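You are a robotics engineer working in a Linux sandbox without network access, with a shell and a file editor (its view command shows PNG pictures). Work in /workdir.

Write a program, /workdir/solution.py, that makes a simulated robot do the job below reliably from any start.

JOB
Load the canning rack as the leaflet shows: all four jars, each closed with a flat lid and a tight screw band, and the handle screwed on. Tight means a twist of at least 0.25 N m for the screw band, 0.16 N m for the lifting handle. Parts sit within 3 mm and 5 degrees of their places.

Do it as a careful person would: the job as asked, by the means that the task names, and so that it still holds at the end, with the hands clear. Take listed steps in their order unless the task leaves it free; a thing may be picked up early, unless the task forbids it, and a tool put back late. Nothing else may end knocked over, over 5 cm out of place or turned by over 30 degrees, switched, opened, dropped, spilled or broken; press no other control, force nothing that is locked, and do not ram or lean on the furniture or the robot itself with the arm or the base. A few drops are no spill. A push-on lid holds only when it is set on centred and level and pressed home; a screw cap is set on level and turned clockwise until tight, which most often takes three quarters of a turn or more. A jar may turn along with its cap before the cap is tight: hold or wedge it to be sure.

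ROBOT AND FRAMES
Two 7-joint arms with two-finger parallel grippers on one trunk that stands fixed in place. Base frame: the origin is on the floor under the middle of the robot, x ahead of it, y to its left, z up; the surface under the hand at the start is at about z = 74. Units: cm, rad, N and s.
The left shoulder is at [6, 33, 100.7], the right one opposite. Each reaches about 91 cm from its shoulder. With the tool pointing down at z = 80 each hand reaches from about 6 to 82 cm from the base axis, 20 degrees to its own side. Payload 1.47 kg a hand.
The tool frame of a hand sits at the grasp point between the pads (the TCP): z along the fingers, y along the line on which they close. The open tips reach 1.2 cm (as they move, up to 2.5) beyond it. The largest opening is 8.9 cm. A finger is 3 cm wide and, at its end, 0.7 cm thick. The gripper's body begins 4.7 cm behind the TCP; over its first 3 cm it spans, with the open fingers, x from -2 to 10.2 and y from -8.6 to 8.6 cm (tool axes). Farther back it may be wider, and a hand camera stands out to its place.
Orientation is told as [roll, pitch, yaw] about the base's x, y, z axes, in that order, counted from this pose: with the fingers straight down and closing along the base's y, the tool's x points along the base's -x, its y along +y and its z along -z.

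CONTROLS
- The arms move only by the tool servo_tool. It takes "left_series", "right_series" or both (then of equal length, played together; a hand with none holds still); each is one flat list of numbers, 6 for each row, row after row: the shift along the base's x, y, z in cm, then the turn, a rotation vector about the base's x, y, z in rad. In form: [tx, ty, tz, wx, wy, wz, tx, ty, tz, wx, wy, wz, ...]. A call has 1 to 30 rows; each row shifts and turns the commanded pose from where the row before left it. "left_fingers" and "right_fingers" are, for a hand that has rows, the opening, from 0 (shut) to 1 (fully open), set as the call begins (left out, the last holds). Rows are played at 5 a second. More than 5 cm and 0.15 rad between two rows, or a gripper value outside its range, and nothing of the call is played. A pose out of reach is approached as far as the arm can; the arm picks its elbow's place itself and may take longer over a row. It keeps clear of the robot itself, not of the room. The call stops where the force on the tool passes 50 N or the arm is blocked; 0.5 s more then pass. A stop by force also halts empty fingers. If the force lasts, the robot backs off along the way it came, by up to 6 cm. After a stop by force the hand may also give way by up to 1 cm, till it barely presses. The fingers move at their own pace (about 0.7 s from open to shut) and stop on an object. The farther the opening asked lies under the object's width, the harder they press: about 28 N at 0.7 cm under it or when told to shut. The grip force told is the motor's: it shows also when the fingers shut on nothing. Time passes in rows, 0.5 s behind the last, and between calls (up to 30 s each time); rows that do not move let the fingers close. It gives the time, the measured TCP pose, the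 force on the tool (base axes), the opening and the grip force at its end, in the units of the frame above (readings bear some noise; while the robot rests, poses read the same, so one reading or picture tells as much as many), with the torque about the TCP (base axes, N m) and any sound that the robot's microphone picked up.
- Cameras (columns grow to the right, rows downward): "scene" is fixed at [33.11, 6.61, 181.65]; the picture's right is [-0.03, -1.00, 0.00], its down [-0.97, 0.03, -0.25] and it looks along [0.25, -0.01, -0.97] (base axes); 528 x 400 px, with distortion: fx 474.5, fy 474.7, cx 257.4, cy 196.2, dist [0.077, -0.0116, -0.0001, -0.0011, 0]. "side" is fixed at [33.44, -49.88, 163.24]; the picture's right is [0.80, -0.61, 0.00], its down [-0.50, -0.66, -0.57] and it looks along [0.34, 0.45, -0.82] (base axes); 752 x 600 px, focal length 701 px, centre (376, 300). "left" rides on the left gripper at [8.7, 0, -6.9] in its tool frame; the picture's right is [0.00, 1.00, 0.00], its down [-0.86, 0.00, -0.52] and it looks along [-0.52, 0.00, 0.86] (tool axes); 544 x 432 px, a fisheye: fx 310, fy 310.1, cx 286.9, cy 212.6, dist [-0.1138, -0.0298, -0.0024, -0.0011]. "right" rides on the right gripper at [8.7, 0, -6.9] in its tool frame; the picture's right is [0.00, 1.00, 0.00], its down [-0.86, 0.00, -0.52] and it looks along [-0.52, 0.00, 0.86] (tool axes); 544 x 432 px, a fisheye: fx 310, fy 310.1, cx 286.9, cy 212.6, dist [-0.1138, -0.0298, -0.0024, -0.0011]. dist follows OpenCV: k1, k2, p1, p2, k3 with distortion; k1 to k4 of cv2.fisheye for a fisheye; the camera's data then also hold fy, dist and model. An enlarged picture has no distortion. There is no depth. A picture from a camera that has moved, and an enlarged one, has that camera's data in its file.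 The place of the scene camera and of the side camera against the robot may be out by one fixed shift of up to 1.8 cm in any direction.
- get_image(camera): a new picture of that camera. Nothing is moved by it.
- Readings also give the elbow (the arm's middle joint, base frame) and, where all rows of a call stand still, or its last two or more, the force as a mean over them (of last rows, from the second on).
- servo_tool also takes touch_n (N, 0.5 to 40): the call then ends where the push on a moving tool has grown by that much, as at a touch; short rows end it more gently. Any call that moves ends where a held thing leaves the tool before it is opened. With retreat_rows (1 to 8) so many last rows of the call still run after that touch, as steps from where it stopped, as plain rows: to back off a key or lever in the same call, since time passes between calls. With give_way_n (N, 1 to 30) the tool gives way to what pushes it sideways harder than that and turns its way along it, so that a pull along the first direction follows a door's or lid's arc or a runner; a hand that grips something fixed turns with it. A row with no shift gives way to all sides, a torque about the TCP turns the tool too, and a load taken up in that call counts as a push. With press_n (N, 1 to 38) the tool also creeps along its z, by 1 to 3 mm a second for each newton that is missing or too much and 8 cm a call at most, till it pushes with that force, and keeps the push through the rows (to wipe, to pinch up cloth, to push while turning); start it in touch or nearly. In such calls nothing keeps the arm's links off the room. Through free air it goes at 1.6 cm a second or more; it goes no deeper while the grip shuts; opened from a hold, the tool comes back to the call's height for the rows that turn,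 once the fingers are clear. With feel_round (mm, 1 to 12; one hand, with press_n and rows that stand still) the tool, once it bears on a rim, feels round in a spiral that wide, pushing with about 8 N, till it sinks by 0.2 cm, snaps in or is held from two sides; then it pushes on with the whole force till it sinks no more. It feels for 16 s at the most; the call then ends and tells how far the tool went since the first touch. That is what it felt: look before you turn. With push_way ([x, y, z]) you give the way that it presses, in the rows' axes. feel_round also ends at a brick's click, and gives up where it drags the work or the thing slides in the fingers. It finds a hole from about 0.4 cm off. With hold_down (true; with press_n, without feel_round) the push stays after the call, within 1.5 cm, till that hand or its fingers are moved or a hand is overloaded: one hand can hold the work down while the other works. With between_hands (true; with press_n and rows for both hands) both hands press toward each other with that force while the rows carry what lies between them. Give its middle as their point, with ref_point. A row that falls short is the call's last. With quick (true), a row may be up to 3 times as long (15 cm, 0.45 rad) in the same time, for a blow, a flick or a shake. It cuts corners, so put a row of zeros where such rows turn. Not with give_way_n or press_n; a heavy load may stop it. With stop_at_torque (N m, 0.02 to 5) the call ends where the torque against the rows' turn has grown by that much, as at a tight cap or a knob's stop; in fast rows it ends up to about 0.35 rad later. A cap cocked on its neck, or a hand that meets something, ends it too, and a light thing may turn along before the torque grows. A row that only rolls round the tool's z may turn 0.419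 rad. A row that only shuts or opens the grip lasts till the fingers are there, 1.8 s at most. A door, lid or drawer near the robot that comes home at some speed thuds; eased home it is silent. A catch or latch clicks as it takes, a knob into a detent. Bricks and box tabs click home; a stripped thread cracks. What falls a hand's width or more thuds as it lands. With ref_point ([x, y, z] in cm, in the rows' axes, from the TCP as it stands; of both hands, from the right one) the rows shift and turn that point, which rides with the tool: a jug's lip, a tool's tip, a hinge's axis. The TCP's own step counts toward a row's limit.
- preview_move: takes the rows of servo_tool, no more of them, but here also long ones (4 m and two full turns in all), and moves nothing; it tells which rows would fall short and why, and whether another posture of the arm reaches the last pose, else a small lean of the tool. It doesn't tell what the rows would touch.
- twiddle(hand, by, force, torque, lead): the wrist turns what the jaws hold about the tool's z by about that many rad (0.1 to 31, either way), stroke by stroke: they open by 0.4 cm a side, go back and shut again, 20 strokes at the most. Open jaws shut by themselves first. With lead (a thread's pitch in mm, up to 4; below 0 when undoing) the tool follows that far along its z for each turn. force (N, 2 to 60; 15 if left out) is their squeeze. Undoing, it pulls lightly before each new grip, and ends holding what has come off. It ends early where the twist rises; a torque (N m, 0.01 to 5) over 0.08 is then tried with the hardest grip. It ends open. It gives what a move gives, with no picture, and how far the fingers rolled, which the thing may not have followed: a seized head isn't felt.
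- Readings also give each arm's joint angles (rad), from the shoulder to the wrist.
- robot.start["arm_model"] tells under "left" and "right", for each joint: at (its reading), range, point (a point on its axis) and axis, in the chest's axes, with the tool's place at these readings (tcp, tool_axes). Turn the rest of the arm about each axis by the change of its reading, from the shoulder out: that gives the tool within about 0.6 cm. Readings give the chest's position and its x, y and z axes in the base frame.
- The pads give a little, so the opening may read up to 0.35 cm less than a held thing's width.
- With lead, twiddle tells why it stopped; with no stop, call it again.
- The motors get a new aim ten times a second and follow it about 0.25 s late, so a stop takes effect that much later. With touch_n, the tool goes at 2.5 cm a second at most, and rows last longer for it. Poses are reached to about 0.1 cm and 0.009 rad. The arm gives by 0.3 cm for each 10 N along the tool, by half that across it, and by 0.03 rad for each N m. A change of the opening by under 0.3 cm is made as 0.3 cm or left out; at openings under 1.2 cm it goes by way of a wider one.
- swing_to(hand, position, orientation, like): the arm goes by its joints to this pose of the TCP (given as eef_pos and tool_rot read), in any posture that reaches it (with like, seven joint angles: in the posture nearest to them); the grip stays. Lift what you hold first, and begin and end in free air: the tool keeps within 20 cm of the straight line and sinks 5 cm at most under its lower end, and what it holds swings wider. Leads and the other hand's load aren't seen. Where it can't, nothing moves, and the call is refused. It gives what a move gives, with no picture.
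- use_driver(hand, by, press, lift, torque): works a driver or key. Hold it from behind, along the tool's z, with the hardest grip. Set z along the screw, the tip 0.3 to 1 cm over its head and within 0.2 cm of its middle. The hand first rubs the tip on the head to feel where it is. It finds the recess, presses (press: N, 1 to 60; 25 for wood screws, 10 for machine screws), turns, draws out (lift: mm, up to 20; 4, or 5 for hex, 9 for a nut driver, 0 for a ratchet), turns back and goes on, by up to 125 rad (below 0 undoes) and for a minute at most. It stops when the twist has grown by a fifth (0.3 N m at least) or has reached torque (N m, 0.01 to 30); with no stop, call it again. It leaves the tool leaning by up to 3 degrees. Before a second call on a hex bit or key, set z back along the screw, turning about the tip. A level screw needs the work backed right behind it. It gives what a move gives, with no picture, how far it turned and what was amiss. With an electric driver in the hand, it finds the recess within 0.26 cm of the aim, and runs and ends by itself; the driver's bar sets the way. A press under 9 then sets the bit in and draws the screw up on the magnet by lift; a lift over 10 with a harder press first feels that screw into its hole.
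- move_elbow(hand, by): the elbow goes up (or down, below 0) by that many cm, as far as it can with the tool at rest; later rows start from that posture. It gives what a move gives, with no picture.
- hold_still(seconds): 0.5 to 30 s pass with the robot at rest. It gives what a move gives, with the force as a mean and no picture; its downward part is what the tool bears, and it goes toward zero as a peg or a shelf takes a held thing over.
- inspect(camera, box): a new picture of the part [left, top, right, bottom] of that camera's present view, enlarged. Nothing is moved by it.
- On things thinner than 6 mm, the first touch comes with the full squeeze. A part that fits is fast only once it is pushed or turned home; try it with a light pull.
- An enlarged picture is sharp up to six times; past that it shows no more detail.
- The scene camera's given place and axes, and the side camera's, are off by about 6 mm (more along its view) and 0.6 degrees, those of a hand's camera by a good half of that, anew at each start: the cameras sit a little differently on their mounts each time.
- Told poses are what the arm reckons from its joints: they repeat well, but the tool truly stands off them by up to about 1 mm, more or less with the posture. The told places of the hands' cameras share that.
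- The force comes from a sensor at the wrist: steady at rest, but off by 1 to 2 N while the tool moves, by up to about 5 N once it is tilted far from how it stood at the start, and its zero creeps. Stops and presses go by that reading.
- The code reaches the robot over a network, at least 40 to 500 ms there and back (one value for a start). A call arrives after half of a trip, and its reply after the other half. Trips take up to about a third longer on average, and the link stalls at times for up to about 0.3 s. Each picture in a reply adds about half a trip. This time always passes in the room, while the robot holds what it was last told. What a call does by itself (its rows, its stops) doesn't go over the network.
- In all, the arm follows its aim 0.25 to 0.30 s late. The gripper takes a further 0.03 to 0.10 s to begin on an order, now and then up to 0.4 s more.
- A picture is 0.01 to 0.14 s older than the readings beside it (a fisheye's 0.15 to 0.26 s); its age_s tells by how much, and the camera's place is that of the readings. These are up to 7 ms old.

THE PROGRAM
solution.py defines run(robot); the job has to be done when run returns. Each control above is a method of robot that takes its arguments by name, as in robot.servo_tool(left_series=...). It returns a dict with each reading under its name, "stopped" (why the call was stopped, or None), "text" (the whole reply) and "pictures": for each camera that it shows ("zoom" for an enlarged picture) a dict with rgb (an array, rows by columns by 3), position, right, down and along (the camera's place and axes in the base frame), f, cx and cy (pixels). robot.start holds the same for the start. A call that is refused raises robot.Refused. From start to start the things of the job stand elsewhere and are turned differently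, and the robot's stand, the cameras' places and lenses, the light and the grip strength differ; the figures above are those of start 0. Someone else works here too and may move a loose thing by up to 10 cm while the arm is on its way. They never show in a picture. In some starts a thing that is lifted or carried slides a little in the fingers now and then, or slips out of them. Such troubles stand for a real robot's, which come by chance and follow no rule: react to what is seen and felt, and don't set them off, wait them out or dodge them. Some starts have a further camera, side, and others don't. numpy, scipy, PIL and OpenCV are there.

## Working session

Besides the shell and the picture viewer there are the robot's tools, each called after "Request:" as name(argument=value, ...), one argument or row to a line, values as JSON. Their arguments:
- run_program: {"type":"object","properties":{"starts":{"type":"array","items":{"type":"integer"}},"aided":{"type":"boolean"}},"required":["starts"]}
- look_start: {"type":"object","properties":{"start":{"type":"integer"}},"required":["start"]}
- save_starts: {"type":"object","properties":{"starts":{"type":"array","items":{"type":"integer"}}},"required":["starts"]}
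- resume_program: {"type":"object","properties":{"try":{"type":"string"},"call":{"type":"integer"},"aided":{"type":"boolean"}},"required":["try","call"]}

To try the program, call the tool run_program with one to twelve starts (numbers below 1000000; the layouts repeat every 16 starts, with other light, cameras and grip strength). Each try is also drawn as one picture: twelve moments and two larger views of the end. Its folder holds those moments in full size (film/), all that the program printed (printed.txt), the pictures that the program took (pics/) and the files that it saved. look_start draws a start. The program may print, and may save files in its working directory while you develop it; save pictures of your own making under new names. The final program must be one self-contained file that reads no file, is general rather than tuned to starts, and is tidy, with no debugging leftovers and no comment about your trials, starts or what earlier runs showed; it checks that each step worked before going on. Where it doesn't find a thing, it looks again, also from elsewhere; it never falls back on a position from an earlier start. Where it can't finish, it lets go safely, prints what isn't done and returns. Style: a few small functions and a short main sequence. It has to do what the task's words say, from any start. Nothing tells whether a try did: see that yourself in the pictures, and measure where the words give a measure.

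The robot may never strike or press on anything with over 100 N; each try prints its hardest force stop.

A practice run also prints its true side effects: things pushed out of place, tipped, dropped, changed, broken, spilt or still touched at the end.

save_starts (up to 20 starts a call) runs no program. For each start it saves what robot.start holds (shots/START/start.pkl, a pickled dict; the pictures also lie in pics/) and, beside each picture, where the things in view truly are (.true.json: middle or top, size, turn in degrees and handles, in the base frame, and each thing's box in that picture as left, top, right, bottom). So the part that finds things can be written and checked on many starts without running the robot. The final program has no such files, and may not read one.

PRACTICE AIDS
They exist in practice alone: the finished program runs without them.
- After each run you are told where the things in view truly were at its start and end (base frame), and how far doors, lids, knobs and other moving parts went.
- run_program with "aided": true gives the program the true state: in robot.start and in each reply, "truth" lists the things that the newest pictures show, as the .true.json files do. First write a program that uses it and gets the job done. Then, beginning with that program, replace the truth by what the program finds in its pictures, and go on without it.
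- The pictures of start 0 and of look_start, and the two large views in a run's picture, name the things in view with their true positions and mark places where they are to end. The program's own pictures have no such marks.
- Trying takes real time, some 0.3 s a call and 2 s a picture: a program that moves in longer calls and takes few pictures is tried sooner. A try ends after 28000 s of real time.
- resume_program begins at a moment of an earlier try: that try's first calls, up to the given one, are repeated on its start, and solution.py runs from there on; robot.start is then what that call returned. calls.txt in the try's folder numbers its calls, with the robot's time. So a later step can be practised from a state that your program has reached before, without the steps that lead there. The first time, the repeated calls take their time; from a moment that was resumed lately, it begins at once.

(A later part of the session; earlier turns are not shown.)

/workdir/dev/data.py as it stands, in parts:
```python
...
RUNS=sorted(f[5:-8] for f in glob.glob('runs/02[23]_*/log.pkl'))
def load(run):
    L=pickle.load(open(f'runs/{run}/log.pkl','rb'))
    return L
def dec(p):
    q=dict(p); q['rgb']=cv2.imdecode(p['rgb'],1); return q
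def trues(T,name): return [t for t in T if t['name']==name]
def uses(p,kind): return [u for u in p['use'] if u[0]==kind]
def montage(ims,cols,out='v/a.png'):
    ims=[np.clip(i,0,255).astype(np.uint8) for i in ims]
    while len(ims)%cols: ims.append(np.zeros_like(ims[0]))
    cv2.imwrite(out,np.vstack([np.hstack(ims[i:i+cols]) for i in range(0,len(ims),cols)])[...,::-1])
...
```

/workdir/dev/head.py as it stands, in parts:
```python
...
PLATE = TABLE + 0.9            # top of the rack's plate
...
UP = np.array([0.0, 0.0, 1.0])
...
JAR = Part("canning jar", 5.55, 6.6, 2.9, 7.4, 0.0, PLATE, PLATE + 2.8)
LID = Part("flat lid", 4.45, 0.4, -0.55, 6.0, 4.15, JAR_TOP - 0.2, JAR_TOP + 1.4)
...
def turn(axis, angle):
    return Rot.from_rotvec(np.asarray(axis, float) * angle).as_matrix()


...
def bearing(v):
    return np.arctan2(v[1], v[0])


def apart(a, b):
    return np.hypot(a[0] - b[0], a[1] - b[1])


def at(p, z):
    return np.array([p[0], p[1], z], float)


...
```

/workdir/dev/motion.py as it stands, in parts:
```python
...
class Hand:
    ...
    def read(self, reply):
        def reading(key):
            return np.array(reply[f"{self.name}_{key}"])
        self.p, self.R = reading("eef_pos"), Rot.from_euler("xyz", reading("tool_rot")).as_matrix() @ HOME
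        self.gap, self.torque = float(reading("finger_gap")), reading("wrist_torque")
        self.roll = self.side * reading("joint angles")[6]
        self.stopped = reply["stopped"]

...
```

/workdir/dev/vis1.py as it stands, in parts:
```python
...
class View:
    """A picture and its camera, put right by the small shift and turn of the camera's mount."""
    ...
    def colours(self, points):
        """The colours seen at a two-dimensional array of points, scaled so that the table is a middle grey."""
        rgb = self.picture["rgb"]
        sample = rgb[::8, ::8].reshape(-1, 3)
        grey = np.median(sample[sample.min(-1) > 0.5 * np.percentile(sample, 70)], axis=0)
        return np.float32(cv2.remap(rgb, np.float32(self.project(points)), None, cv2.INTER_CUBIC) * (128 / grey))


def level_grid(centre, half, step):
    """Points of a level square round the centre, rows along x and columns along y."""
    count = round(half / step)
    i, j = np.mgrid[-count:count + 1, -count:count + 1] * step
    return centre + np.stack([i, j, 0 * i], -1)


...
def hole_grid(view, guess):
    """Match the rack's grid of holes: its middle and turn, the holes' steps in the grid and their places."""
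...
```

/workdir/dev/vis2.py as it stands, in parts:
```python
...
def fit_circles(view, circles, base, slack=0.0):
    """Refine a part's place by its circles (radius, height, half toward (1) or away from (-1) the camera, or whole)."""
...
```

```bash
cd /workdir; cat dev/vis1.py dev/vis2.py dev/pre.py dev/data.py dev/aid.py dev/truthjob.py dev/show.py
```

```text
# ---------------------------------------------------------------- seeing

class View:
    """A picture and its camera, put right by the small shift and turn of the camera's mount."""

    def __init__(self, picture, mount=STILL):
        axes = np.array([picture["right"], picture["down"], picture["along"]], float)
        self.picture = picture
        self.position = picture["position"] + np.array(mount[:3]) @ axes
        self.axes = Rot.from_rotvec(mount[3:]).as_matrix().T @ axes

    def project(self, points):
        lens = self.picture
        x, y, z = np.moveaxis((points - self.position) @ self.axes.T, -1, 0)
        k, off = lens.get("dist", [0] * 5), np.hypot(x, y) + 1e-9
        if lens.get("model") == "fisheye":
            angle = np.minimum(np.arctan2(off, z), 1.2)
            scale = angle * np.polyval([*k[3::-1], 1], angle ** 2) / off
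            u, v = x * scale, y * scale
        else:
            u, v = x / z, y / z
            r2 = np.minimum(u * u + v * v, 2)
            scale = np.polyval([k[4], k[1], k[0], 1], r2)
            u, v = (u * scale + 2 * k[2] * u * v + k[3] * (r2 + 2 * u * u),
                    v * scale + 2 * k[3] * u * v + k[2] * (r2 + 2 * v * v))
        return np.stack([lens["f"] * u + lens["cx"], lens.get("fy", lens["f"]) * v + lens["cy"]], -1)

    def colours(self, points):
        """The colours seen at a two-dimensional array of points, scaled so that the table is a middle grey."""
        rgb = self.picture["rgb"]
        sample = rgb[::8, ::8].reshape(-1, 3)
        grey = np.median(sample[sample.min(-1) > 0.5 * np.percentile(sample, 70)], axis=0)
        return np.float32(cv2.remap(rgb, np.float32(self.project(points)), None, cv2.INTER_CUBIC) * (128 / grey))


def level_grid(centre, half, step):
    """Points of a level square round the centre, rows along x and columns along y."""
    count = round(half / step)
    i, j = np.mgrid[-count:count + 1, -count:count + 1] * step
    return centre + np.stack([i, j, 0 * i], -1)


def peaks(score, grid, spacing, least):
    """Places and values of the local maxima of a score over a grid, the best first."""
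    tops = (score == maximum_filter(score, spacing)) & (score > least)
    tops[[0, -1]] = tops[:, [0, -1]] = False
    i, j = np.nonzero(tops)
    places, values = grid[i, j], score[i, j]
    for axis, (di, dj) in enumerate(np.eye(2, dtype=int)):
        before, after = score[i - di, j - dj], score[i + di, j + dj]
        places[:, axis] += (grid[1, 0, 0] - grid[0, 0, 0]) * (after - before) / (2 * (2 * values - before - after) + 1e-9)
    order = np.argsort(-values)
    return places[order], values[order]


def roundness(colours, radius):
    """For each pixel, how well the edges at that many pixels from it run round it (-1 to 1)."""
    image = cv2.GaussianBlur(np.sqrt(colours), (0, 0), 1.0)
    slope = sum(unit * part for unit, part in zip((1, 1j), np.gradient(image, axis=(0, 1))))
    field = (slope ** 2).sum(-1) / ((abs(slope) ** 2).sum(-1) + 0.02)
    i, j = np.mgrid[-int(radius) - 2:int(radius) + 3, -int(radius) - 2:int(radius) + 3]
    ring = np.maximum(1.2 - abs(np.hypot(i, j) - radius), 0)
    kernel = ring * np.exp(2j * np.arctan2(j, i)) / ring.sum()
    return sum(cv2.filter2D(f(field).astype(np.float32), -1, f(kernel), borderType=cv2.BORDER_CONSTANT) for f in (np.real, np.imag))


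def hole_grid(view, guess):
    """Match the rack's grid of holes: its middle and turn, the holes' steps in the grid and their places."""
    grid = level_grid(at(guess, PLATE), 21, 0.06)
    colours = view.colours(grid)
    spot = cv2.GaussianBlur(np.float32(np.hypot(*np.mgrid[-8:9, -8:9]) > 3.7), (0, 0), 0.9)
    holes = peaks(np.pad(cv2.matchTemplate(np.log(colours.mean(-1) + 10), spot, cv2.TM_CCOEFF_NORMED), 8), grid, 9, 0.85)[0]
    if len(holes) < 15:
        return None
    z = holes @ [1, 1j, 0]
    yaws = np.arange(0, np.pi / 2, 0.01)
    turned = z * np.exp(-1j * yaws[:, None]) / PITCH
    waves = np.array([np.exp(2j * np.pi * f(turned)).sum(-1) for f in (np.real, np.imag)])
    best = np.argmax(abs(waves).sum(0))
    steps = turned[best] - np.angle(waves[:, best]) @ [1, 1j] / (2 * np.pi)
    good = abs(steps - np.round(steps)) < 0.2
    if good.sum() < 15:
        return None
    steps, z = np.round(steps[good]), z[good]
    yaw = np.angle(np.vdot(steps - steps.mean(), z - z.mean()))
    nodes = np.round(np.median(steps.real)) + 1j * np.round(np.median(steps.imag)) + [1, 1j] @ np.mgrid[-7:8, -7:8].reshape(2, -1)
    middles = z.mean() + PITCH * np.exp(1j * yaw) * (nodes - steps.mean())
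    pixels = [(f(middles) - grid[0, 0, k]) / 0.12 for k, f in enumerate((np.real, np.imag))]
    score = map_coordinates(roundness(colours[::2, ::2], 10.15 / 0.12), pixels, order=1)
    score -= 0.05 * (abs(abs(steps - nodes[:, None]) - 4) > 3.4).sum(-1)
    node = np.argmax(score)
    hole_grid.info = np.sort(score)[-2:], np.sort(abs(steps - nodes[node]))[-3:]
    return np.array([middles[node].real, middles[node].imag, PLATE]), yaw, steps - nodes[node], holes[good]


def calibrate(pictures, guess):
    """Work out how a hand's camera sits on its mount from views of the rack's holes."""
    grids = [hole_grid(View(picture), guess) for picture in pictures]
    if any(grid is None or apart(grid[0], grids[0][0]) > 2.5 for grid in grids):
        return None
    middle, yaw = grids[0][:2]
    # unknowns: the rack's place and turn, the mount, and the arm's own small error in each picture
    spread = np.r_[9, 9, 1, 0.25, 0.25, 0.4, [0.004] * 3, ([0.05] * 3 + [0.0015] * 3) * len(pictures)]

    def misfit(x):
        errors, x = [x], x * spread
        for picture, (_, own_yaw, steps, holes), sag in zip(pictures, grids, x[9:].reshape(-1, 6)):
            z = PITCH * steps * np.exp(1j * (yaw + x[2] + np.pi / 2 * np.round((own_yaw - yaw) * 2 / np.pi)))
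            model = middle + np.c_[x[0] + z.real, x[1] + z.imag, 0 * z.real]
            errors.append(np.arcsinh((View(picture, x[3:9] + sag).project(model) - View(picture).project(holes)).ravel() / 0.3))
        return np.concatenate(errors)
    calibrate.info = fit = least_squares(misfit, 0 * spread); fit.rack = middle[:2] + fit.x[:2] * 9
    return (fit.x * spread)[3:9]


def tint(colours, part):
    """Where a picture has the colour of that kind of part."""
    red, green, blue = np.moveaxis(colours, -1, 0)
    if part is JAR:
        return red - green > 0.38 * (red + 10)
    if part is BAND:
        return (green - blue > 0.34 * (green + 10)) & (red > green)
    if part is LID:
        return (red - blue < 0.2 * (red + 10)) & (green > 15)
    return (colours.max(-1) < 45) & (red - blue < 10)


def spots(view, part, centre, half, step=0.1):
    """Undersides of the upright parts of one kind that rest at the centre's height, the clearest first."""
    grid = level_grid(centre + part.height * UP, half + 3, step)
    colours = view.colours(grid)
    inner, outer = FACES[part]
    distance = np.linalg.norm(level_grid(np.zeros(3), outer, step), axis=-1)
    face = np.float32((distance >= inner) & (distance <= outer))
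    share = cv2.filter2D(np.float32(tint(colours, part)), -1, face / face.sum(), borderType=cv2.BORDER_CONSTANT)
    score = np.mean([roundness(colours, radius / step) for radius in RINGS[part]], axis=0) + np.minimum(share, 0.85) - 0.85
    places, values = peaks(score, grid, round(4 / step), -1)
    return places - part.height * UP, values


def fit_circles(view, circles, base, slack=0.0):
    """Refine a part's place by its circles (radius, height, half toward (1) or away from (-1) the camera, or whole)."""
    facing = bearing(view.position - base)
    rims = np.array([[*way(angle + facing), *(radius * way(angle + facing) + height * UP)] for radius, height, half in circles
                     for angle in np.arange(0, 2 * np.pi, 0.1 / radius) if half * np.cos(angle) >= 0])
    normals, offsets, place = rims[:, :3], rims[:, 3:], np.array(base, float)
    for width in (0.16, 0.12, 0.1, 0.08, 0.08, 0.08, 0.08, 0.08):
        span = np.linspace(-2.5, 2.5, 21) * width
        profiles = np.sqrt(view.colours(place + offsets[:, None] + span[:, None] * normals[:, None]))
        energy = (np.gradient(profiles, span, axis=1) ** 2).sum(-1) * np.exp(-(span / width) ** 2 / 2)
        weight = np.sqrt(energy.mean(1) / (energy.mean(1) + 10))
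        rays = place + offsets - view.position
        effect = np.c_[normals[:, :2], -(rays * normals).sum(1) / rays[:, 2]]
        stiff = 0.3 / (slack + 1e-6)
        place += np.linalg.lstsq(np.r_[effect * weight[:, None], [stiff * UP]],
                                 np.r_[1.3 * weight * (energy @ span) / (energy.sum(1) + 1e-6), stiff * (base[2] - place[2])], rcond=None)[0]
    return place
import sys,time; sys.path.insert(0,'dev')
from data import *
exec(open('dev/head.py').read()); PITCH=1.245
FACES={JAR:(0,1.6),LID:(1.0,2.2),BAND:(2.05,2.55),HANDLE:(0,1.2)}
RINGS={JAR:(1.9,),LID:(1.87,2.28),BAND:(1.92,2.66),HANDLE:(1.4,)}
exec(open('dev/vis1.py').read()); exec(open('dev/vis2.py').read())
P={p.name:p for p in (JAR,LID,BAND,HANDLE)}
import pickle, glob, cv2, numpy as np
np.set_printoptions(precision=2,suppress=True,linewidth=200)
RUNS=sorted(f[5:-8] for f in glob.glob('runs/02[23]_*/log.pkl'))
def load(run):
    L=pickle.load(open(f'runs/{run}/log.pkl','rb'))
    return L
def dec(p):
    q=dict(p); q['rgb']=cv2.imdecode(p['rgb'],1); return q
def trues(T,name): return [t for t in T if t['name']==name]
def uses(p,kind): return [u for u in p['use'] if u[0]==kind]
def montage(ims,cols,out='v/a.png'):
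    ims=[np.clip(i,0,255).astype(np.uint8) for i in ims]
    while len(ims)%cols: ims.append(np.zeros_like(ims[0]))
    cv2.imwrite(out,np.vstack([np.hstack(ims[i:i+cols]) for i in range(0,len(ims),cols)])[...,::-1])
try: M=pickle.load(open('dev/mounts.pkl','rb'))
except Exception: M={}

import pickle, time
np.set_printoptions(precision=2, suppress=True, linewidth=200)
class Spy:
    def __init__(s, robot):
        s.r = robot; s.start = dict(robot.start); s.Refused = robot.Refused; s.n = 0; s.log = []; s.state = dict(robot.start); s.hard = ''
        s.start.setdefault('arm_model', {h: {'point': [0, [6, y, 0]]} for h, y in (('left', 33), ('right', -33))})
    def __getattr__(s, name):
        def f(**k):
            r = getattr(s.r, name)(**k); s.n += 1; s.state.update(r)
            for line in r['text'].split('\n'):
                if any(x in line for x in ('reach', 'heard', 'sound', 'thud', 'click', 'crack', 'left the tool', 'blocked', 'passed', 'joint limit')) or (line.startswith('hardest') and line != s.hard):
                    print('   !!', s.n, name, line[:200])
                if line.startswith('hardest'): s.hard = line
            for p in r.get('pictures', {}).values():
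                p['truth'] = r.get('truth'); p['n'] = s.n; p['cam'] = k.get('camera'); p['use'] = []
                p['state'] = {a: b for a, b in s.state.items() if a.startswith(('left', 'right'))}
                q = dict(p); q['rgb'] = cv2.imencode('.png', p['rgb'])[1]; s.log.append(q)
            return r
        return f
    def save(s): pickle.dump(s.log, open('log.pkl', 'wb'))
def trues(T, name): return [t for t in T if t['name'] == name]
def base_of(t, part): return np.array(t['centre']) - UP * part.height / 2

def corrected(p, m): return p
class Aided(Job):
    def __init__(s, robot):
        s.spy = Spy(robot); super().__init__(s.spy)
    def debug(s, *a): print(s.spy.n, *a)
    def tag(s, picture, what, *a): picture['use'].append((what,) + a)
    def find(s, picture, part, guess):
        s.tag(picture, 'find', part.name, np.array(guess))
        c = [t for t in trues(picture['truth'], part.name) if apart(t['centre'], guess) < 12]
        if not c: return None
        t = min(c, key=lambda t: apart(t['centre'], guess))
        if t['tilt'] > 3: print('   tilted', t['centre'], t['tilt'])
        return base_of(t, part)
    def find_held(s, picture, part, guess):
        s.tag(picture, 'held', part.name, np.array(guess))
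        t = min(trues(picture['truth'], part.name), key=lambda t: np.linalg.norm(base_of(t, part) - guess))
        if t['tilt'] > 2 or np.linalg.norm(base_of(t, part) - guess) > .3: print('   slid', base_of(t, part) - guess, t['tilt'])
        return base_of(t, part)
    def find_rack(s, picture):
        s.tag(picture, 'rack')
        t = trues(picture['truth'], 'canning rack')[0]; s.rack = at(t['centre'], PLATE); s.yaw = np.radians(t['yaw'])
    def scene(s):
        for h in s.hands: s.park(h)
        p = s.spy.get_image(camera='scene')['pictures']['scene']; s.tag(p, 'survey'); return p
    def search(s, part):
        T = s.scene()['truth']
        s.loose[part] = [base_of(t, part) for t in trues(T, part.name) if all(apart(t['centre'], s.place_of(part, c)) > 1 for c in s.fitted[part])]
        print('search', [(t['centre'], t['tilt']) for t in trues(T, part.name)])
    def ends(s, T):
        t = trues(T, 'lifting handle')
        if not t: return None
        t = t[0]; c = np.array(t['centre']); d = s.hdir
        if np.cos(np.radians(t['yaw']) - bearing(d)) > .9: d = way(np.radians(t['yaw']))
        return c + 5.15 * d, c - 6.65 * d
    def search_handle(s): return s.ends(s.scene()['truth'])
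    def find_handle(s, picture, ends): s.tag(picture, 'handle', ends); return s.ends(picture['truth'])
    def survey(s):
        p = s.scene(); T = p['truth']; s.find_rack(p)
        for part in (JAR, LID, BAND): s.loose[part] = [base_of(t, part) for t in trues(T, part.name)]
        a, b = min(s.loose[LID], key=lambda p: p[1]), max(s.loose[LID], key=lambda p: p[1]); s.stand = a + (a - b) / 6, b + (b - a) / 6
        s.hdir = way(np.radians(trues(T, 'lifting handle')[0]['yaw']))
        for h in s.hands[::-1]:
            s.travel(h, np.array([50., 20 * h.side, TABLE + 32]), attitude(0, .55), 8.9); s.tag(h.look(), 'survey')
            for p in s.calibration_views(h): s.tag(p, 'calib')

def run(robot):
    job = Aided(robot)
    try:
        job.survey()
        order = sorted(range(4), key=lambda i: -apart(job.place_of(JAR, i), np.mean(job.loose[JAR], 0)))
        for i in order: job.install(JAR, i)
        for i in order: job.install(LID, i)
        for i in order:
            job.install(BAND, i); job.tighten_band(i)
        job.stand_handle(); job.install(HANDLE, 0); job.tighten_handle()
        job.scene()
        print('DONE', job.spy.n)
    except Exception as e:
        import traceback; print('FAILED', traceback.format_exc()[-600:])
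    finally:
        job.spy.save()
import sys, pickle, cv2, numpy as np
run, cols, sc = sys.argv[1], int(sys.argv[2]), float(sys.argv[3]); idx=[int(a) for a in sys.argv[4:]]
L=pickle.load(open(f'runs/{run}/log.pkl','rb'))
W,H=int(544*sc),int(432*sc); ims=[]
for i in idx:
    im=cv2.imdecode(L[i]['rgb'],1)[...,::-1]; k=min(W/im.shape[1],H/im.shape[0]); im=cv2.resize(im,None,fx=k,fy=k,interpolation=cv2.INTER_AREA if k<1 else cv2.INTER_CUBIC)
    c=np.zeros((H,W,3),np.uint8); c[:im.shape[0],:im.shape[1]]=im[:H,:W]; cv2.putText(c,str(i),(3,14),0,.5,(0,255,255),1); ims.append(c)
while len(ims)%cols: ims.append(np.zeros_like(ims[0]))
cv2.imwrite('v/a.png',np.vstack([np.hstack(ims[i:i+cols]) for i in range(0,len(ims),cols)]))
```

View /workdir/start0/pics/000_side.png

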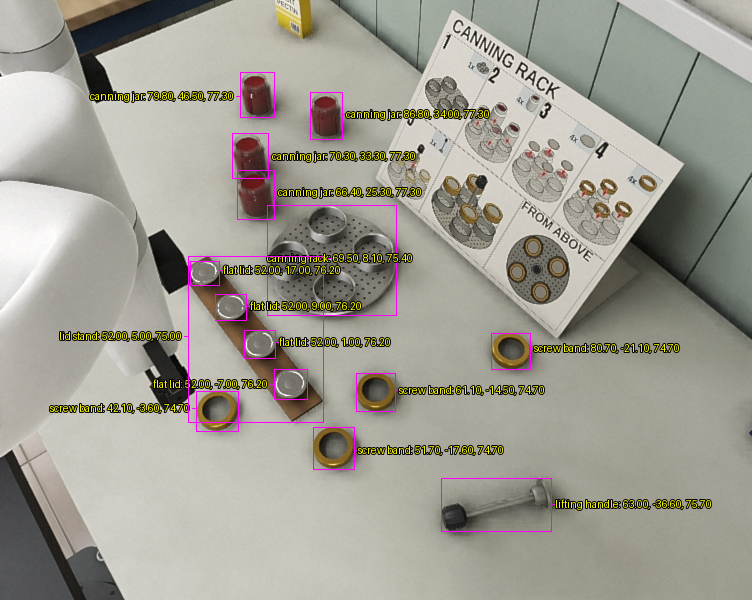

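```bash
cd /workdir; cat > /tmp/t.py <<'E'
exec(open('dev/pre.py').read())
print(RUNS)
S=pickle.load(open('/tmp/S.pkl','rb'))
for k,v in S.items(): print(k,len(v), type(v[0]), v[0].keys() if isinstance(v[0],dict) else len(v[0]))
L=load(RUNS[0])
for i,p in enumerate(L[:14]): print(i,p['cam'],p['use'])
for t in L[0]['truth']: print(t)
print(list(M.items())[:2])
E
python3 /tmp/t.py; ls runs | tail -30; df -h /workdir /tmp | cat
```

```text
['022_start1', '022_start10', '022_start4', '022_start6', '023_start16', '023_start18', '023_start19', '023_start21', '023_start23', '023_start24', '023_start25', '023_start27', '023_start28', '023_start29', '023_start30', '023_start31']
('canning jar', 'loose') 65 <class 'dict'> dict_keys(['run', 'i', 'pic', 'mount', 'base', 'guess', 'tilt'])
('canning jar', 'held') 70 <class 'dict'> dict_keys(['run', 'i', 'pic', 'mount', 'base', 'guess', 'tilt'])
('canning jar', 'rack') 129 <class 'dict'> dict_keys(['run', 'i', 'pic', 'mount', 'base', 'guess', 'tilt'])
('flat lid', 'loose') 64 <class 'dict'> dict_keys(['run', 'i', 'pic', 'mount', 'base', 'guess', 'tilt'])
('flat lid', 'held') 65 <class 'dict'> dict_keys(['run', 'i', 'pic', 'mount', 'base', 'guess', 'tilt'])
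('flat lid', 'rack') 128 <class 'dict'> dict_keys(['run', 'i', 'pic', 'mount', 'base', 'guess', 'tilt'])
('screw band', 'loose') 66 <class 'dict'> dict_keys(['run', 'i', 'pic', 'mount', 'base', 'guess', 'tilt'])
('screw band', 'held') 64 <class 'dict'> dict_keys(['run', 'i', 'pic', 'mount', 'base', 'guess', 'tilt'])
('screw band', 'rack') 140 <class 'dict'> dict_keys(['run', 'i', 'pic', 'mount', 'base', 'guess', 'tilt'])
('lifting handle', 'loose') 24 <class 'dict'> dict_keys(['run', 'i', 'pic', 'mount', 'base', 'guess', 'tilt'])
('lifting handle', 'held') 12 <class 'dict'> dict_keys(['run', 'i', 'pic', 'mount', 'base', 'guess', 'tilt'])
('lifting handle', 'rack') 124 <class 'dict'> dict_keys(['run', 'i', 'pic', 'mount', 'base', 'guess', 'tilt'])
0 scene [('survey',), ('rack',)]
1 right [('survey',)]
2 right [('calib',)]
3 right [('calib',)]
4 right [('calib',)]
5 left [('survey',)]
6 left [('calib',)]
7 left [('calib',)]
8 left [('calib',)]
9 right [('find', 'canning jar', array([60.3, 12.9, 74. ]))]
10 right [('rack',), ('held', 'canning jar', array([ 68.01, -10.01,  77.64]))]
11 right [('find', 'canning jar', array([67.94, -9.97, 74.9 ]))]
12 left [('find', 'canning jar', array([81. , 12.5, 74. ]))]
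13 left [('rack',), ('held', 'canning jar', array([77.13, -8.39, 77.67]))]
{'name': 'canning rack', 'centre': [71.7, -4.6, 75.4], 'size': [20.4, 20.4, 2.9], 'yaw': 100.0, 'tilt': 0, 'foot_top_z': [74.0, 76.9]}
{'name': 'canning jar', 'centre': [60.3, 12.9, 77.3], 'size': [5.6, 5.6, 6.6], 'yaw': -52.0, 'tilt': 0, 'foot_top_z': [74.0, 80.6]}
{'name': 'flat lid', 'centre': [51.5, 3.6, 76.2], 'size': [4.5, 4.5, 0.4], 'yaw': -95.0, 'tilt': 0, 'foot_top_z': [76.0, 76.4]}
{'name': 'canning jar', 'centre': [72.8, 34.1, 77.3], 'size': [5.6, 5.6, 6.6], 'yaw': -32.0, 'tilt': 0, 'foot_top_z': [74.0, 80.6]}
{'name': 'flat lid', 'centre': [50.8, -4.4, 76.2], 'size': [4.5, 4.5, 0.4], 'yaw': -95.0, 'tilt': 0, 'foot_top_z': [76.0, 76.4]}
{'name': 'canning jar', 'centre': [60.9, 25.0, 77.3], 'size': [5.6, 5.6, 6.6], 'yaw': 80.0, 'tilt': 0, 'foot_top_z': [74.0, 80.6]}
{'name': 'flat lid', 'centre': [50.0, -12.3, 76.2], 'size': [4.5, 4.5, 0.4], 'yaw': -95.0, 'tilt': 0, 'foot_top_z': [76.0, 76.4]}
{'name': 'canning jar', 'centre': [81.0, 12.5, 77.3], 'size': [5.6, 5.6, 6.6], 'yaw': 159.0, 'tilt': 0, 'foot_top_z': [74.0, 80.6]}
{'name': 'flat lid', 'centre': [49.3, -20.3, 76.2], 'size': [4.5, 4.5, 0.4], 'yaw': -95.0, 'tilt': 0, 'foot_top_z': [76.0, 76.4]}
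{'name': 'screw band', 'centre': [61.6, -25.6, 74.7], 'size': [5.4, 5.4, 1.4], 'yaw': 8.0, 'tilt': 0, 'foot_top_z': [74.0, 75.4]}
{'name': 'screw band', 'centre': [60.9, -36.5, 74.7], 'size': [5.4, 5.4, 1.4], 'yaw': -91.0, 'tilt': 0, 'foot_top_z': [74.0, 75.4]}
{'name': 'screw band', 'centre': [76.2, -25.4, 74.7], 'size': [5.4, 5.4, 1.4], 'yaw': 98.0, 'tilt': 0, 'foot_top_z': [74.0, 75.4]}
{'name': 'screw band', 'centre': [78.9, -38.1, 74.7], 'size': [5.4, 5.4, 1.4], 'yaw': -98.0, 'tilt': 0, 'foot_top_z': [74.0, 75.4]}
{'name': 'lifting handle', 'centre': [63.9, -41.7, 75.7], 'size': [3.8, 3.8, 13.3], 'yaw': 55.0, 'tilt': 92, 'foot_top_z': [73.6, 77.8]}
[(('022_start1', 'left'), array([ 0.67,  0.1 , -0.38, -0.  ,  0.01, -0.  ])), (('022_start1', 'right'), array([-0.13, -0.27, -0.61,  0.  , -0.  , -0.  ]))]
014_start0
015_start0
016_start0
017_start0
018_start0
019_start0
020_start0
021_start1
021_start10
021_start4
021_start6
022_start1
022_start10
022_start4
022_start6
023_start16
023_start18
023_start19
023_start21
023_start23
023_start24
023_start25
023_start27
023_start28
023_start29
023_start30
023_start31
024_start23
025_start19
026_start24
Filesystem      Size  Used Avail Use% Mounted on
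/dev/vda        252G  3.0G   79G   4% /
/dev/vda        252G  3.0G   79G   4% /
```

```bash
cd /workdir; cat > /tmp/t.py <<'E'
exec(open('dev/pre.py').read())
S=pickle.load(open('/tmp/S.pkl','rb'))
ims=[]
for name,h,circ in (('canning jar',6.6,[(1.95,6.6),(2.05,5.65)]),('flat lid',.4,[(1.87,.4),(2.26,.3)]),('screw band',1.4,[(1.88,1.4),(2.68,1.3)]),('lifting handle',.2,[(1.9,.2)])):
    s=S[name,'held']
    for k in np.linspace(0,len(s)-1,6).astype(int):
        q=s[k]; v=View(dec(q['pic']) if q['pic']['rgb'].ndim<3 else q['pic'],q['mount'])
        hd=bearing(v.position-q['base'])
        g=level_grid(np.zeros(3),4,.04)@turn(UP,hd).T+q['base']+h*UP
        ims.append(v.colours(g)*1.3)
montage(ims,6)
E
python3 /tmp/t.py
```

```text
(no output)
```

View /workdir/v/a.png

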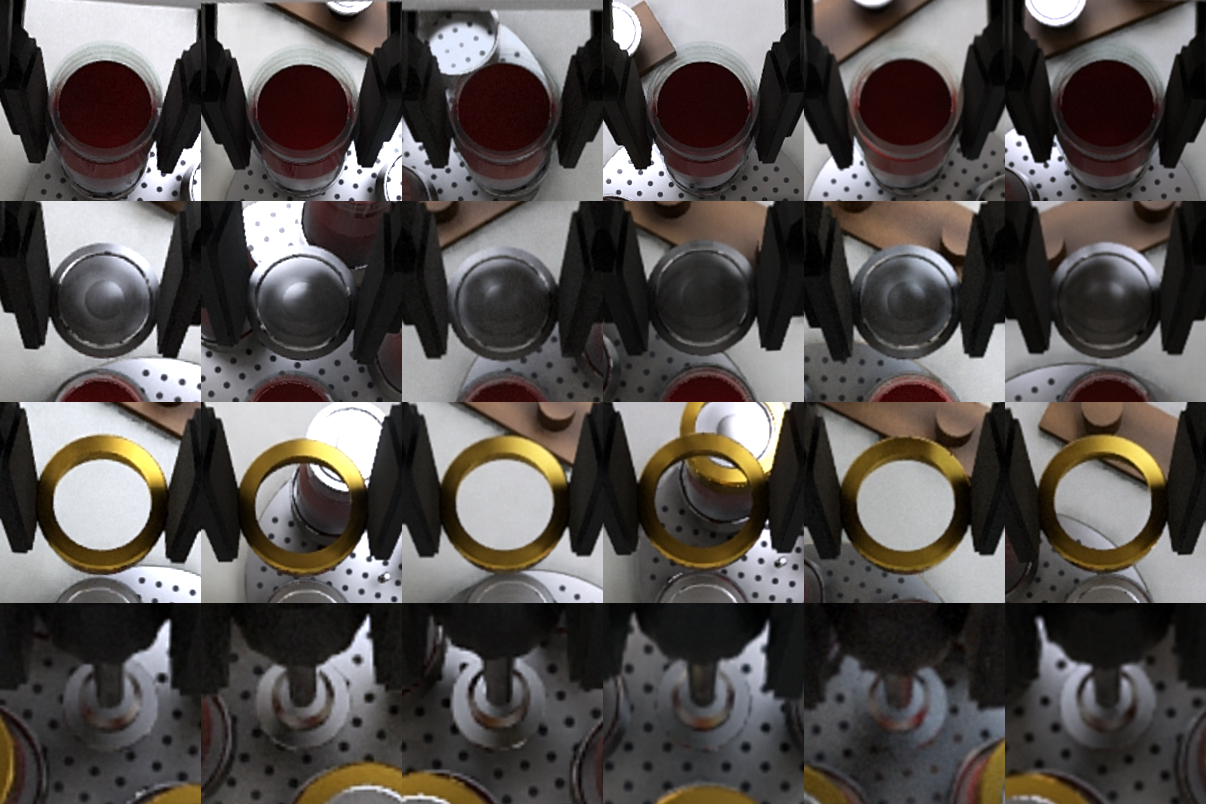

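```bash
cd /workdir; cat > /tmp/t.py <<'E'
exec(open('dev/pre.py').read())
S=pickle.load(open('/tmp/S.pkl','rb'))
rng=np.random.default_rng(0)
def test(name,circ,slack,pert=0.1):
    E=[];G=[]
    for q in S[name,'held']:
        v=View(dec(q['pic']) if q['pic']['rgb'].ndim<3 else q['pic'],q['mount'])
        hd=bearing(v.position-q['base']); Rr=turn(UP,hd)
        b=fit_circles(v,circ,q['base']+Rr@(rng.normal(size=3)*[pert,pert/2,pert*(slack>0)]),slack)
        E.append((b-q['base'])@Rr); G.append((q['guess']-q['base'])@Rr)
    E=np.array(E);G=np.array(G)
    print(name,circ,slack,'mean',E.mean(0),'sd',E.std(0),'max',abs(E-E.mean(0)).max(0))
    return G
for sl in (0,.3):
    for c in ([(1.95,6.6,1),(2.05,5.65,-1)],[(1.95,6.6,1)],[(2.05,5.65,-1)],[(1.95,6.6,0)],[(1.9,6.6,1),(2.0,5.65,-1)]): G=test('canning jar',c,sl)
print('guess',G.mean(0),G.std(0),abs(G).max(0))
for sl in (0,.3):
    for c in ([(1.87,.4,0)],[(2.26,.3,0)],[(1.87,.4,0),(2.26,.3,0)],[(2.24,.3,-1),(2.24,0,1)]): G=test('flat lid',c,sl)
print('guess',G.mean(0),G.std(0),abs(G).max(0))
for sl in (0,.3):
    for c in ([(1.9,1.4,0)],[(1.9,1.4,0),(2.67,1.3,-1)],[(1.9,1.4,0),(2.67,1.3,-1),(2.67,0,1)]): G=test('screw band',c,sl)
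print('guess',G.mean(0),G.std(0),abs(G).max(0))
for sl in (0,):
    for c in ([(1.9,.2,0)],[(1.9,.2,1)],[(1.1,.2,1)],[(1.1,.6,1)],[(1.9,.2,1),(1.1,.6,1)]): G=test('lifting handle',c,sl)
print('guess',G.mean(0),G.std(0),abs(G).max(0)); print(G)
E
python3 /tmp/t.py
```

```text
canning jar [(1.95, 6.6, 1), (2.05, 5.65, -1)] 0 mean [-0.1  -0.03  0.  ] sd [0.07 0.1  0.  ] max [0.14 0.26 0.  ]
canning jar [(1.95, 6.6, 1)] 0 mean [ 0.02 -0.02 -0.  ] sd [0.13 0.09 0.  ] max [0.44 0.21 0.  ]
canning jar [(2.05, 5.65, -1)] 0 mean [-0.15 -0.03 -0.  ] sd [0.07 0.1  0.  ] max [0.15 0.26 0.  ]
canning jar [(1.95, 6.6, 0)] 0 mean [ 0.32 -0.02  0.  ] sd [0.19 0.08 0.  ] max [0.47 0.18 0.  ]
canning jar [(1.9, 6.6, 1), (2.0, 5.65, -1)] 0 mean [-0.13 -0.03  0.  ] sd [0.08 0.1  0.  ] max [0.19 0.26 0.  ]
canning jar [(1.95, 6.6, 1), (2.05, 5.65, -1)] 0.3 mean [-0.03 -0.03  0.12] sd [0.08 0.1  0.07] max [0.21 0.26 0.21]
canning jar [(1.95, 6.6, 1)] 0.3 mean [ 0.02  0.01 -0.06] sd [0.16 0.09 0.12] max [0.48 0.22 0.38]
canning jar [(2.05, 5.65, -1)] 0.3 mean [-0.18 -0.03 -0.04] sd [0.08 0.1  0.07] max [0.19 0.27 0.21]
canning jar [(1.95, 6.6, 0)] 0.3 mean [ 0.02 -0.02 -0.39] sd [0.23 0.09 0.34] max [0.51 0.18 0.63]
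canning jar [(1.9, 6.6, 1), (2.0, 5.65, -1)] 0.3 mean [ 0.06 -0.03  0.32] sd [0.08 0.1  0.08] max [0.22 0.25 0.2 ]
guess [-0.    0.01  0.02] [0.05 0.08 0.07] [0.11 0.18 0.38]
flat lid [(1.87, 0.4, 0)] 0 mean [-0.03 -0.04  0.  ] sd [0.08 0.1  0.  ] max [0.3  0.23 0.  ]
flat lid [(2.26, 0.3, 0)] 0 mean [ 0.01 -0.03 -0.  ] sd [0.11 0.11 0.  ] max [0.3  0.27 0.  ]
flat lid [(1.87, 0.4, 0), (2.26, 0.3, 0)] 0 mean [-0.06 -0.04  0.  ] sd [0.07 0.1  0.  ] max [0.17 0.25 0.  ]
flat lid [(2.24, 0.3, -1), (2.24, 0, 1)] 0 mean [ 0.02 -0.03 -0.  ] sd [0.12 0.12 0.  ] max [0.32 0.23 0.  ]
flat lid [(1.87, 0.4, 0)] 0.3 mean [-0.03 -0.03  0.02] sd [0.08 0.1  0.07] max [0.16 0.23 0.36]
flat lid [(2.26, 0.3, 0)] 0.3 mean [-0.1  -0.03 -0.49] sd [0.11 0.09 0.31] max [0.43 0.26 0.75]
flat lid [(1.87, 0.4, 0), (2.26, 0.3, 0)] 0.3 mean [-0.03 -0.03 -0.08] sd [0.08 0.1  0.22] max [0.17 0.22 0.37]
flat lid [(2.24, 0.3, -1), (2.24, 0, 1)] 0.3 mean [-0.12 -0.02 -0.5 ] sd [0.11 0.1  0.3 ] max [0.4  0.24 0.8 ]
guess [ 0.    0.01 -0.02] [0.05 0.09 0.04] [0.13 0.22 0.11]
screw band [(1.9, 1.4, 0)] 0 mean [ 0.04 -0.01  0.  ] sd [0.08 0.1  0.  ] max [0.19 0.25 0.  ]
screw band [(1.9, 1.4, 0), (2.67, 1.3, -1)] 0 mean [-0.02 -0.    0.  ] sd [0.09 0.1  0.  ] max [0.23 0.26 0.  ]
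screw band [(1.9, 1.4, 0), (2.67, 1.3, -1), (2.67, 0, 1)] 0 mean [-0.03 -0.    0.  ] sd [0.09 0.1  0.  ] max [0.31 0.26 0.  ]
screw band [(1.9, 1.4, 0)] 0.3 mean [ 0.06 -0.    0.07] sd [0.08 0.09 0.13] max [0.2  0.24 0.31]
screw band [(1.9, 1.4, 0), (2.67, 1.3, -1)] 0.3 mean [ 0.06 -0.    0.16] sd [0.08 0.09 0.06] max [0.18 0.25 0.15]
screw band [(1.9, 1.4, 0), (2.67, 1.3, -1), (2.67, 0, 1)] 0.3 mean [ 0.02 -0.    0.13] sd [0.08 0.1  0.08] max [0.18 0.25 0.36]
guess [-0.    0.03 -0.02] [0.06 0.09 0.05] [0.15 0.23 0.29]
lifting handle [(1.9, 0.2, 0)] 0 mean [ 0.03  0.   -0.  ] sd [0.1  0.13 0.  ] max [0.28 0.26 0.  ]
lifting handle [(1.9, 0.2, 1)] 0 mean [-0.04 -0.04  0.  ] sd [0.16 0.13 0.  ] max [0.48 0.21 0.  ]
lifting handle [(1.1, 0.2, 1)] 0 mean [ 0.01 -0.04  0.  ] sd [0.04 0.14 0.  ] max [0.07 0.3  0.  ]
lifting handle [(1.1, 0.6, 1)] 0 mean [0.08 0.03 0.  ] sd [0.04 0.16 0.  ] max [0.07 0.31 0.  ]
lifting handle [(1.9, 0.2, 1), (1.1, 0.6, 1)] 0 mean [ 0.03  0.02 -0.  ] sd [0.05 0.16 0.  ] max [0.1  0.38 0.  ]
guess [-0.    0.03  0.05] [0.07 0.09 0.08] [0.12 0.16 0.3 ]
[[ 0.1   0.15  0.09]
 [-0.05  0.05 -0.  ]
 [ 0.01 -0.02  0.03]
 [-0.05  0.02  0.05]
 [ 0.02 -0.03  0.04]
 [ 0.03  0.05  0.01]
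 [-0.12 -0.01 -0.02]
 [ 0.05 -0.13  0.02]
 [ 0.03 -0.09  0.06]
 [ 0.11  0.06 -0.01]
 [-0.04  0.16  0.05]
 [-0.12  0.14  0.3 ]]
```

```bash
cd /workdir; cat > /tmp/t.py <<'E'
exec(open('dev/pre.py').read())
S=pickle.load(open('/tmp/S.pkl','rb'))
rng=np.random.default_rng(0)
T={}
for name in P:
    for k,q in enumerate(S[name,'held']):
        pic=q['pic']; q['v']=v=View(dec(pic) if pic['rgb'].ndim<3 else pic,q['mount'])
        tr=pic['truth']; rack=at(trues(tr,'canning rack')[0]['centre'],PLATE); yaw=np.radians(trues(tr,'canning rack')[0]['yaw'])
        if name in('canning jar','lifting handle'):
            g=hole_grid(v,rack); e=g[0]-rack
            if apart(g[0],rack)>.6: q['e']=None; continue
        else:
            u={'flat lid':JAR,'screw band':LID}[name]
            gu=uses(pic,'find')[0][2]
            t=min(trues(tr,u.name),key=lambda t:apart(t['centre'],gu)); b=np.array(t['centre'])-UP*u.height/2
            e=fit_circles(v,[(1.9,6.6,0)] if u is JAR else [(1.87,.4,0)],b)-b
        q['e']=e
def test(name,circ,slack,pert=0.1):
    E=[];G=[]
    for q in S[name,'held']:
        if q['e'] is None: continue
        v=q['v']
        hd=bearing(v.position-q['base']); Rr=turn(UP,hd)
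        b=fit_circles(v,circ,q['base']+at(q['e'],0)+Rr@(rng.normal(size=3)*[pert,pert/2,pert*(slack>0)]),slack)
        E.append((b-q['base']-q['e'])@Rr); G.append((q['guess']-q['base']-q['e'])@Rr)
    E=np.array(E);G=np.array(G)
    print(circ,slack,'mean',E.mean(0),'sd',E.std(0),'max',abs(E-E.mean(0)).max(0))
    return G
for sl in (0,.3):
    for c in ([(1.95,6.6,1),(2.05,5.65,-1)],[(1.95,6.6,1),(2.05,5.4,-1)],[(1.93,6.6,1),(2.05,5.4,-1)],[(1.97,6.6,1),(2.05,5.4,-1)],[(1.97,6.6,1),(2.1,5.5,-1)]): G=test('canning jar',c,sl)
print('guess',G.mean(0),G.std(0),abs(G).max(0))
for sl in (0,.3):
    for c in ([(1.87,.4,0)],[(1.87,.4,0),(2.26,.3,0)],[(1.87,.4,0),(2.22,.3,0)]): G=test('flat lid',c,sl)
print('guess',G.mean(0),G.std(0),abs(G).max(0))
for sl in (0,.3):
    for c in ([(1.9,1.4,0)],[(1.9,1.4,0),(2.67,1.3,-1)],[(1.92,1.4,0),(2.7,1.3,-1)],[(1.92,1.35,0),(2.7,1.3,-1),(2.7,0,1)]): G=test('screw band',c,sl)
print('guess',G.mean(0),G.std(0),abs(G).max(0))
for sl in (0,):
    for c in ([(1.9,.2,0)],[(1.1,.2,1)],[(1.1,.6,1)],[(1.1,.4,0)],[(1.9,.2,0),(1.1,.4,1)]): G=test('lifting handle',c,sl)
print('guess',G.mean(0),G.std(0),abs(G).max(0))
E
python3 /tmp/t.py
```

```text
Traceback (most recent call last):
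  File "/tmp/t.py", line 10, in <module>
    g=hole_grid(v,rack); e=g[0]-rack
                           ~^^^
TypeError: 'NoneType' object is not subscriptable
```

```bash
cd /workdir; sed -i 's/g=hole_grid(v,rack); e=g\[0\]-rack/g=hole_grid(v,rack)\n            if g is None: q["e"]=None; print("none",name,q["run"]); continue\n            e=g[0]-rack/' /tmp/t.py; python3 /tmp/t.py
```

```text
none canning jar 022_start1
[(1.95, 6.6, 1), (2.05, 5.65, -1)] 0 mean [-0.09 -0.03  0.  ] sd [0.07 0.06 0.  ] max [0.18 0.18 0.  ]
[(1.95, 6.6, 1), (2.05, 5.4, -1)] 0 mean [-0.26 -0.03  0.  ] sd [0.12 0.06 0.  ] max [0.66 0.17 0.  ]
[(1.93, 6.6, 1), (2.05, 5.4, -1)] 0 mean [-0.28 -0.04  0.  ] sd [0.08 0.06 0.  ] max [0.22 0.16 0.  ]
[(1.97, 6.6, 1), (2.05, 5.4, -1)] 0 mean [-0.27 -0.04  0.  ] sd [0.09 0.06 0.  ] max [0.2  0.17 0.  ]
[(1.97, 6.6, 1), (2.1, 5.5, -1)] 0 mean [-0.14 -0.04  0.  ] sd [0.07 0.06 0.  ] max [0.18 0.18 0.  ]
[(1.95, 6.6, 1), (2.05, 5.65, -1)] 0.3 mean [-0.01 -0.03  0.14] sd [0.09 0.06 0.11] max [0.37 0.18 0.54]
[(1.95, 6.6, 1), (2.05, 5.4, -1)] 0.3 mean [ 0.01 -0.03  0.4 ] sd [0.08 0.07 0.09] max [0.21 0.18 0.34]
[(1.93, 6.6, 1), (2.05, 5.4, -1)] 0.3 mean [ 0.05 -0.03  0.42] sd [0.1  0.06 0.11] max [0.48 0.18 0.41]
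[(1.97, 6.6, 1), (2.05, 5.4, -1)] 0.3 mean [-0.   -0.03  0.36] sd [0.09 0.07 0.09] max [0.28 0.18 0.3 ]
[(1.97, 6.6, 1), (2.1, 5.5, -1)] 0.3 mean [-0.05 -0.03  0.14] sd [0.08 0.07 0.07] max [0.22 0.18 0.3 ]
guess [0.01 0.01 0.02] [0.1  0.1  0.07] [0.26 0.24 0.38]
[(1.87, 0.4, 0)] 0 mean [-0.04 -0.02  0.  ] sd [0.05 0.06 0.  ] max [0.11 0.14 0.  ]
[(1.87, 0.4, 0), (2.26, 0.3, 0)] 0 mean [-0.06 -0.01  0.  ] sd [0.06 0.05 0.  ] max [0.15 0.15 0.  ]
[(1.87, 0.4, 0), (2.22, 0.3, 0)] 0 mean [ 0.02 -0.02  0.  ] sd [0.05 0.06 0.  ] max [0.12 0.13 0.  ]
[(1.87, 0.4, 0)] 0.3 mean [-0.01 -0.02  0.04] sd [0.11 0.06 0.15] max [0.54 0.14 0.79]
[(1.87, 0.4, 0), (2.26, 0.3, 0)] 0.3 mean [-0.03 -0.01 -0.08] sd [0.07 0.06 0.22] max [0.13 0.15 0.37]
[(1.87, 0.4, 0), (2.22, 0.3, 0)] 0.3 mean [ 0.   -0.01 -0.08] sd [0.06 0.06 0.22] max [0.15 0.16 0.41]
guess [ 0.    0.03 -0.02] [0.09 0.08 0.04] [0.21 0.28 0.11]
[(1.9, 1.4, 0)] 0 mean [0.09 0.   0.  ] sd [0.07 0.06 0.  ] max [0.15 0.17 0.  ]
[(1.9, 1.4, 0), (2.67, 1.3, -1)] 0 mean [0.02 0.   0.  ] sd [0.06 0.06 0.  ] max [0.16 0.16 0.  ]
[(1.92, 1.4, 0), (2.7, 1.3, -1)] 0 mean [0.04 0.   0.  ] sd [0.06 0.06 0.  ] max [0.16 0.16 0.  ]
[(1.92, 1.35, 0), (2.7, 1.3, -1), (2.7, 0, 1)] 0 mean [0.02 0.   0.  ] sd [0.06 0.06 0.  ] max [0.14 0.17 0.  ]
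[(1.9, 1.4, 0)] 0.3 mean [0.11 0.   0.09] sd [0.06 0.06 0.12] max [0.14 0.17 0.29]
[(1.9, 1.4, 0), (2.67, 1.3, -1)] 0.3 mean [0.1  0.   0.16] sd [0.06 0.06 0.06] max [0.13 0.16 0.16]
[(1.92, 1.4, 0), (2.7, 1.3, -1)] 0.3 mean [0.07 0.   0.06] sd [0.06 0.06 0.07] max [0.13 0.16 0.16]
[(1.92, 1.35, 0), (2.7, 1.3, -1), (2.7, 0, 1)] 0.3 mean [0.02 0.   0.02] sd [0.05 0.06 0.08] max [0.13 0.17 0.35]
guess [ 0.04  0.04 -0.02] [0.09 0.07 0.05] [0.21 0.29 0.29]
[(1.9, 0.2, 0)] 0 mean [ 0.01  0.02 -0.  ] sd [0.06 0.1  0.  ] max [0.1 0.2 0. ]
[(1.1, 0.2, 1)] 0 mean [0.03 0.02 0.  ] sd [0.07 0.11 0.  ] max [0.13 0.21 0.  ]
[(1.1, 0.6, 1)] 0 mean [0.09 0.02 0.  ] sd [0.07 0.09 0.  ] max [0.13 0.2  0.  ]
[(1.1, 0.4, 0)] 0 mean [-0.04  0.01  0.  ] sd [0.11 0.09 0.  ] max [0.25 0.14 0.  ]
[(1.9, 0.2, 0), (1.1, 0.4, 1)] 0 mean [0.03 0.02 0.  ] sd [0.06 0.1  0.  ] max [0.1 0.2 0. ]
guess [0.   0.01 0.05] [0.11 0.07 0.08] [0.19 0.14 0.3 ]
```

```bash
cd /workdir; cat > /tmp/t.py <<'E'
exec(open('dev/pre.py').read())
H=[];SC=[]
for run in RUNS:
    L=load(run)
    for i,p in enumerate(L):
        if uses(p,'handle'):
            t=trues(p['truth'],'lifting handle')
            H.append(dict(run=run,i=i,pic=p,mount=M[run,p['cam']],ends=uses(p,'handle')[0][1],t=t[0] if t else None))
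        if p['cam']=='scene': SC.append(dict(run=run,i=i,pic=p))
pickle.dump((H,SC),open('/tmp/H.pkl','wb'))
print(len(H),len(SC))
ims=[]
for q in H[:24]:
    v=View(dec(q['pic']),q['mount']); k,f=q['ends']; c=at((k+f)/2,75.7)
    g=level_grid(np.zeros(3),10,.1)@turn(UP,bearing(k-f)).T+c
    ims.append(v.colours(g)*1.3); print(q['run'],q['i'],q['t'] and (q['t']['centre'],q['t']['yaw'],q['t']['tilt']), (v.position-c)@turn(UP,bearing(k-f)))
montage(ims,6)
E
python3 /tmp/t.py
```

```text
31 64
022_start1 71 ([63.9, -41.7, 75.7], 55.0, 92) [12.38  2.85 14.98]
022_start10 66 ([67.8, -17.9, 75.7], 59.0, 92) [ 5.02  2.19 19.45]
022_start10 67 ([56.4, -20.8, 75.6], 145.0, 91) [11.03  2.06 15.01]
022_start4 68 ([46.7, -35.9, 75.7], -46.0, 92) [10.95 -1.98 14.72]
022_start6 68 ([79.8, -41.6, 75.7], -9.0, 92) [ 2.72 -0.27 20.29]
022_start6 69 ([56.5, -39.4, 75.6], -96.0, 91) [10.02 -0.21 14.82]
023_start16 71 ([63.0, -36.6, 75.7], 157.0, 92) [15.68  1.14 14.66]
023_start18 70 ([45.3, -20.2, 75.7], -160.0, 92) [16.47 -0.27 15.12]
023_start19 74 ([59.4, -38.7, 75.7], 3.0, 92) [10.62  0.34 15.1 ]
023_start19 76 ([53.7, -35.2, 75.6], 91.0, 92) [10.62  0.39 15.16]
023_start19 78 ([52.7, -32.7, 75.6], -57.0, 91) [10.61  0.14 15.09]
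023_start19 80 ([52.9, -33.0, 75.6], -57.0, 92) [10.58  0.19 15.08]
023_start19 82 ([52.9, -33.0, 75.6], -57.0, 92) [10.65  0.07 15.11]
023_start19 84 ([53.0, -33.0, 75.6], -58.0, 92) [10.58  0.06 15.15]
023_start19 86 ([53.2, -33.2, 75.6], -58.0, 91) [10.54 -0.04 15.06]
023_start21 72 ([80.4, -44.7, 75.7], 102.0, 92) [-5.77  3.58 19.37]
023_start21 73 ([63.5, -43.0, 75.6], 16.0, 91) [14.29  3.41 14.49]
023_start24 73 ([67.7, -27.8, 75.7], -104.0, 92) [14.32 -3.15 15.28]
023_start25 71 ([78.6, -25.0, 75.7], -15.0, 92) [ 4.38 -1.07 19.07]
023_start25 72 ([56.6, -27.4, 75.6], -102.0, 91) [10.29 -1.24 14.64]
023_start27 68 ([39.8, -34.6, 75.7], 53.0, 92) [11.53  2.47 15.18]
023_start28 72 ([63.4, -30.3, 75.7], -116.0, 92) [14.93 -2.91 15.22]
023_start28 74 ([64.3, -27.4, 75.6], 43.0, 91) [15.05 -2.9  15.24]
023_start28 76 ([64.3, -27.4, 75.6], 43.0, 91) [15.07 -2.86 15.17]
```

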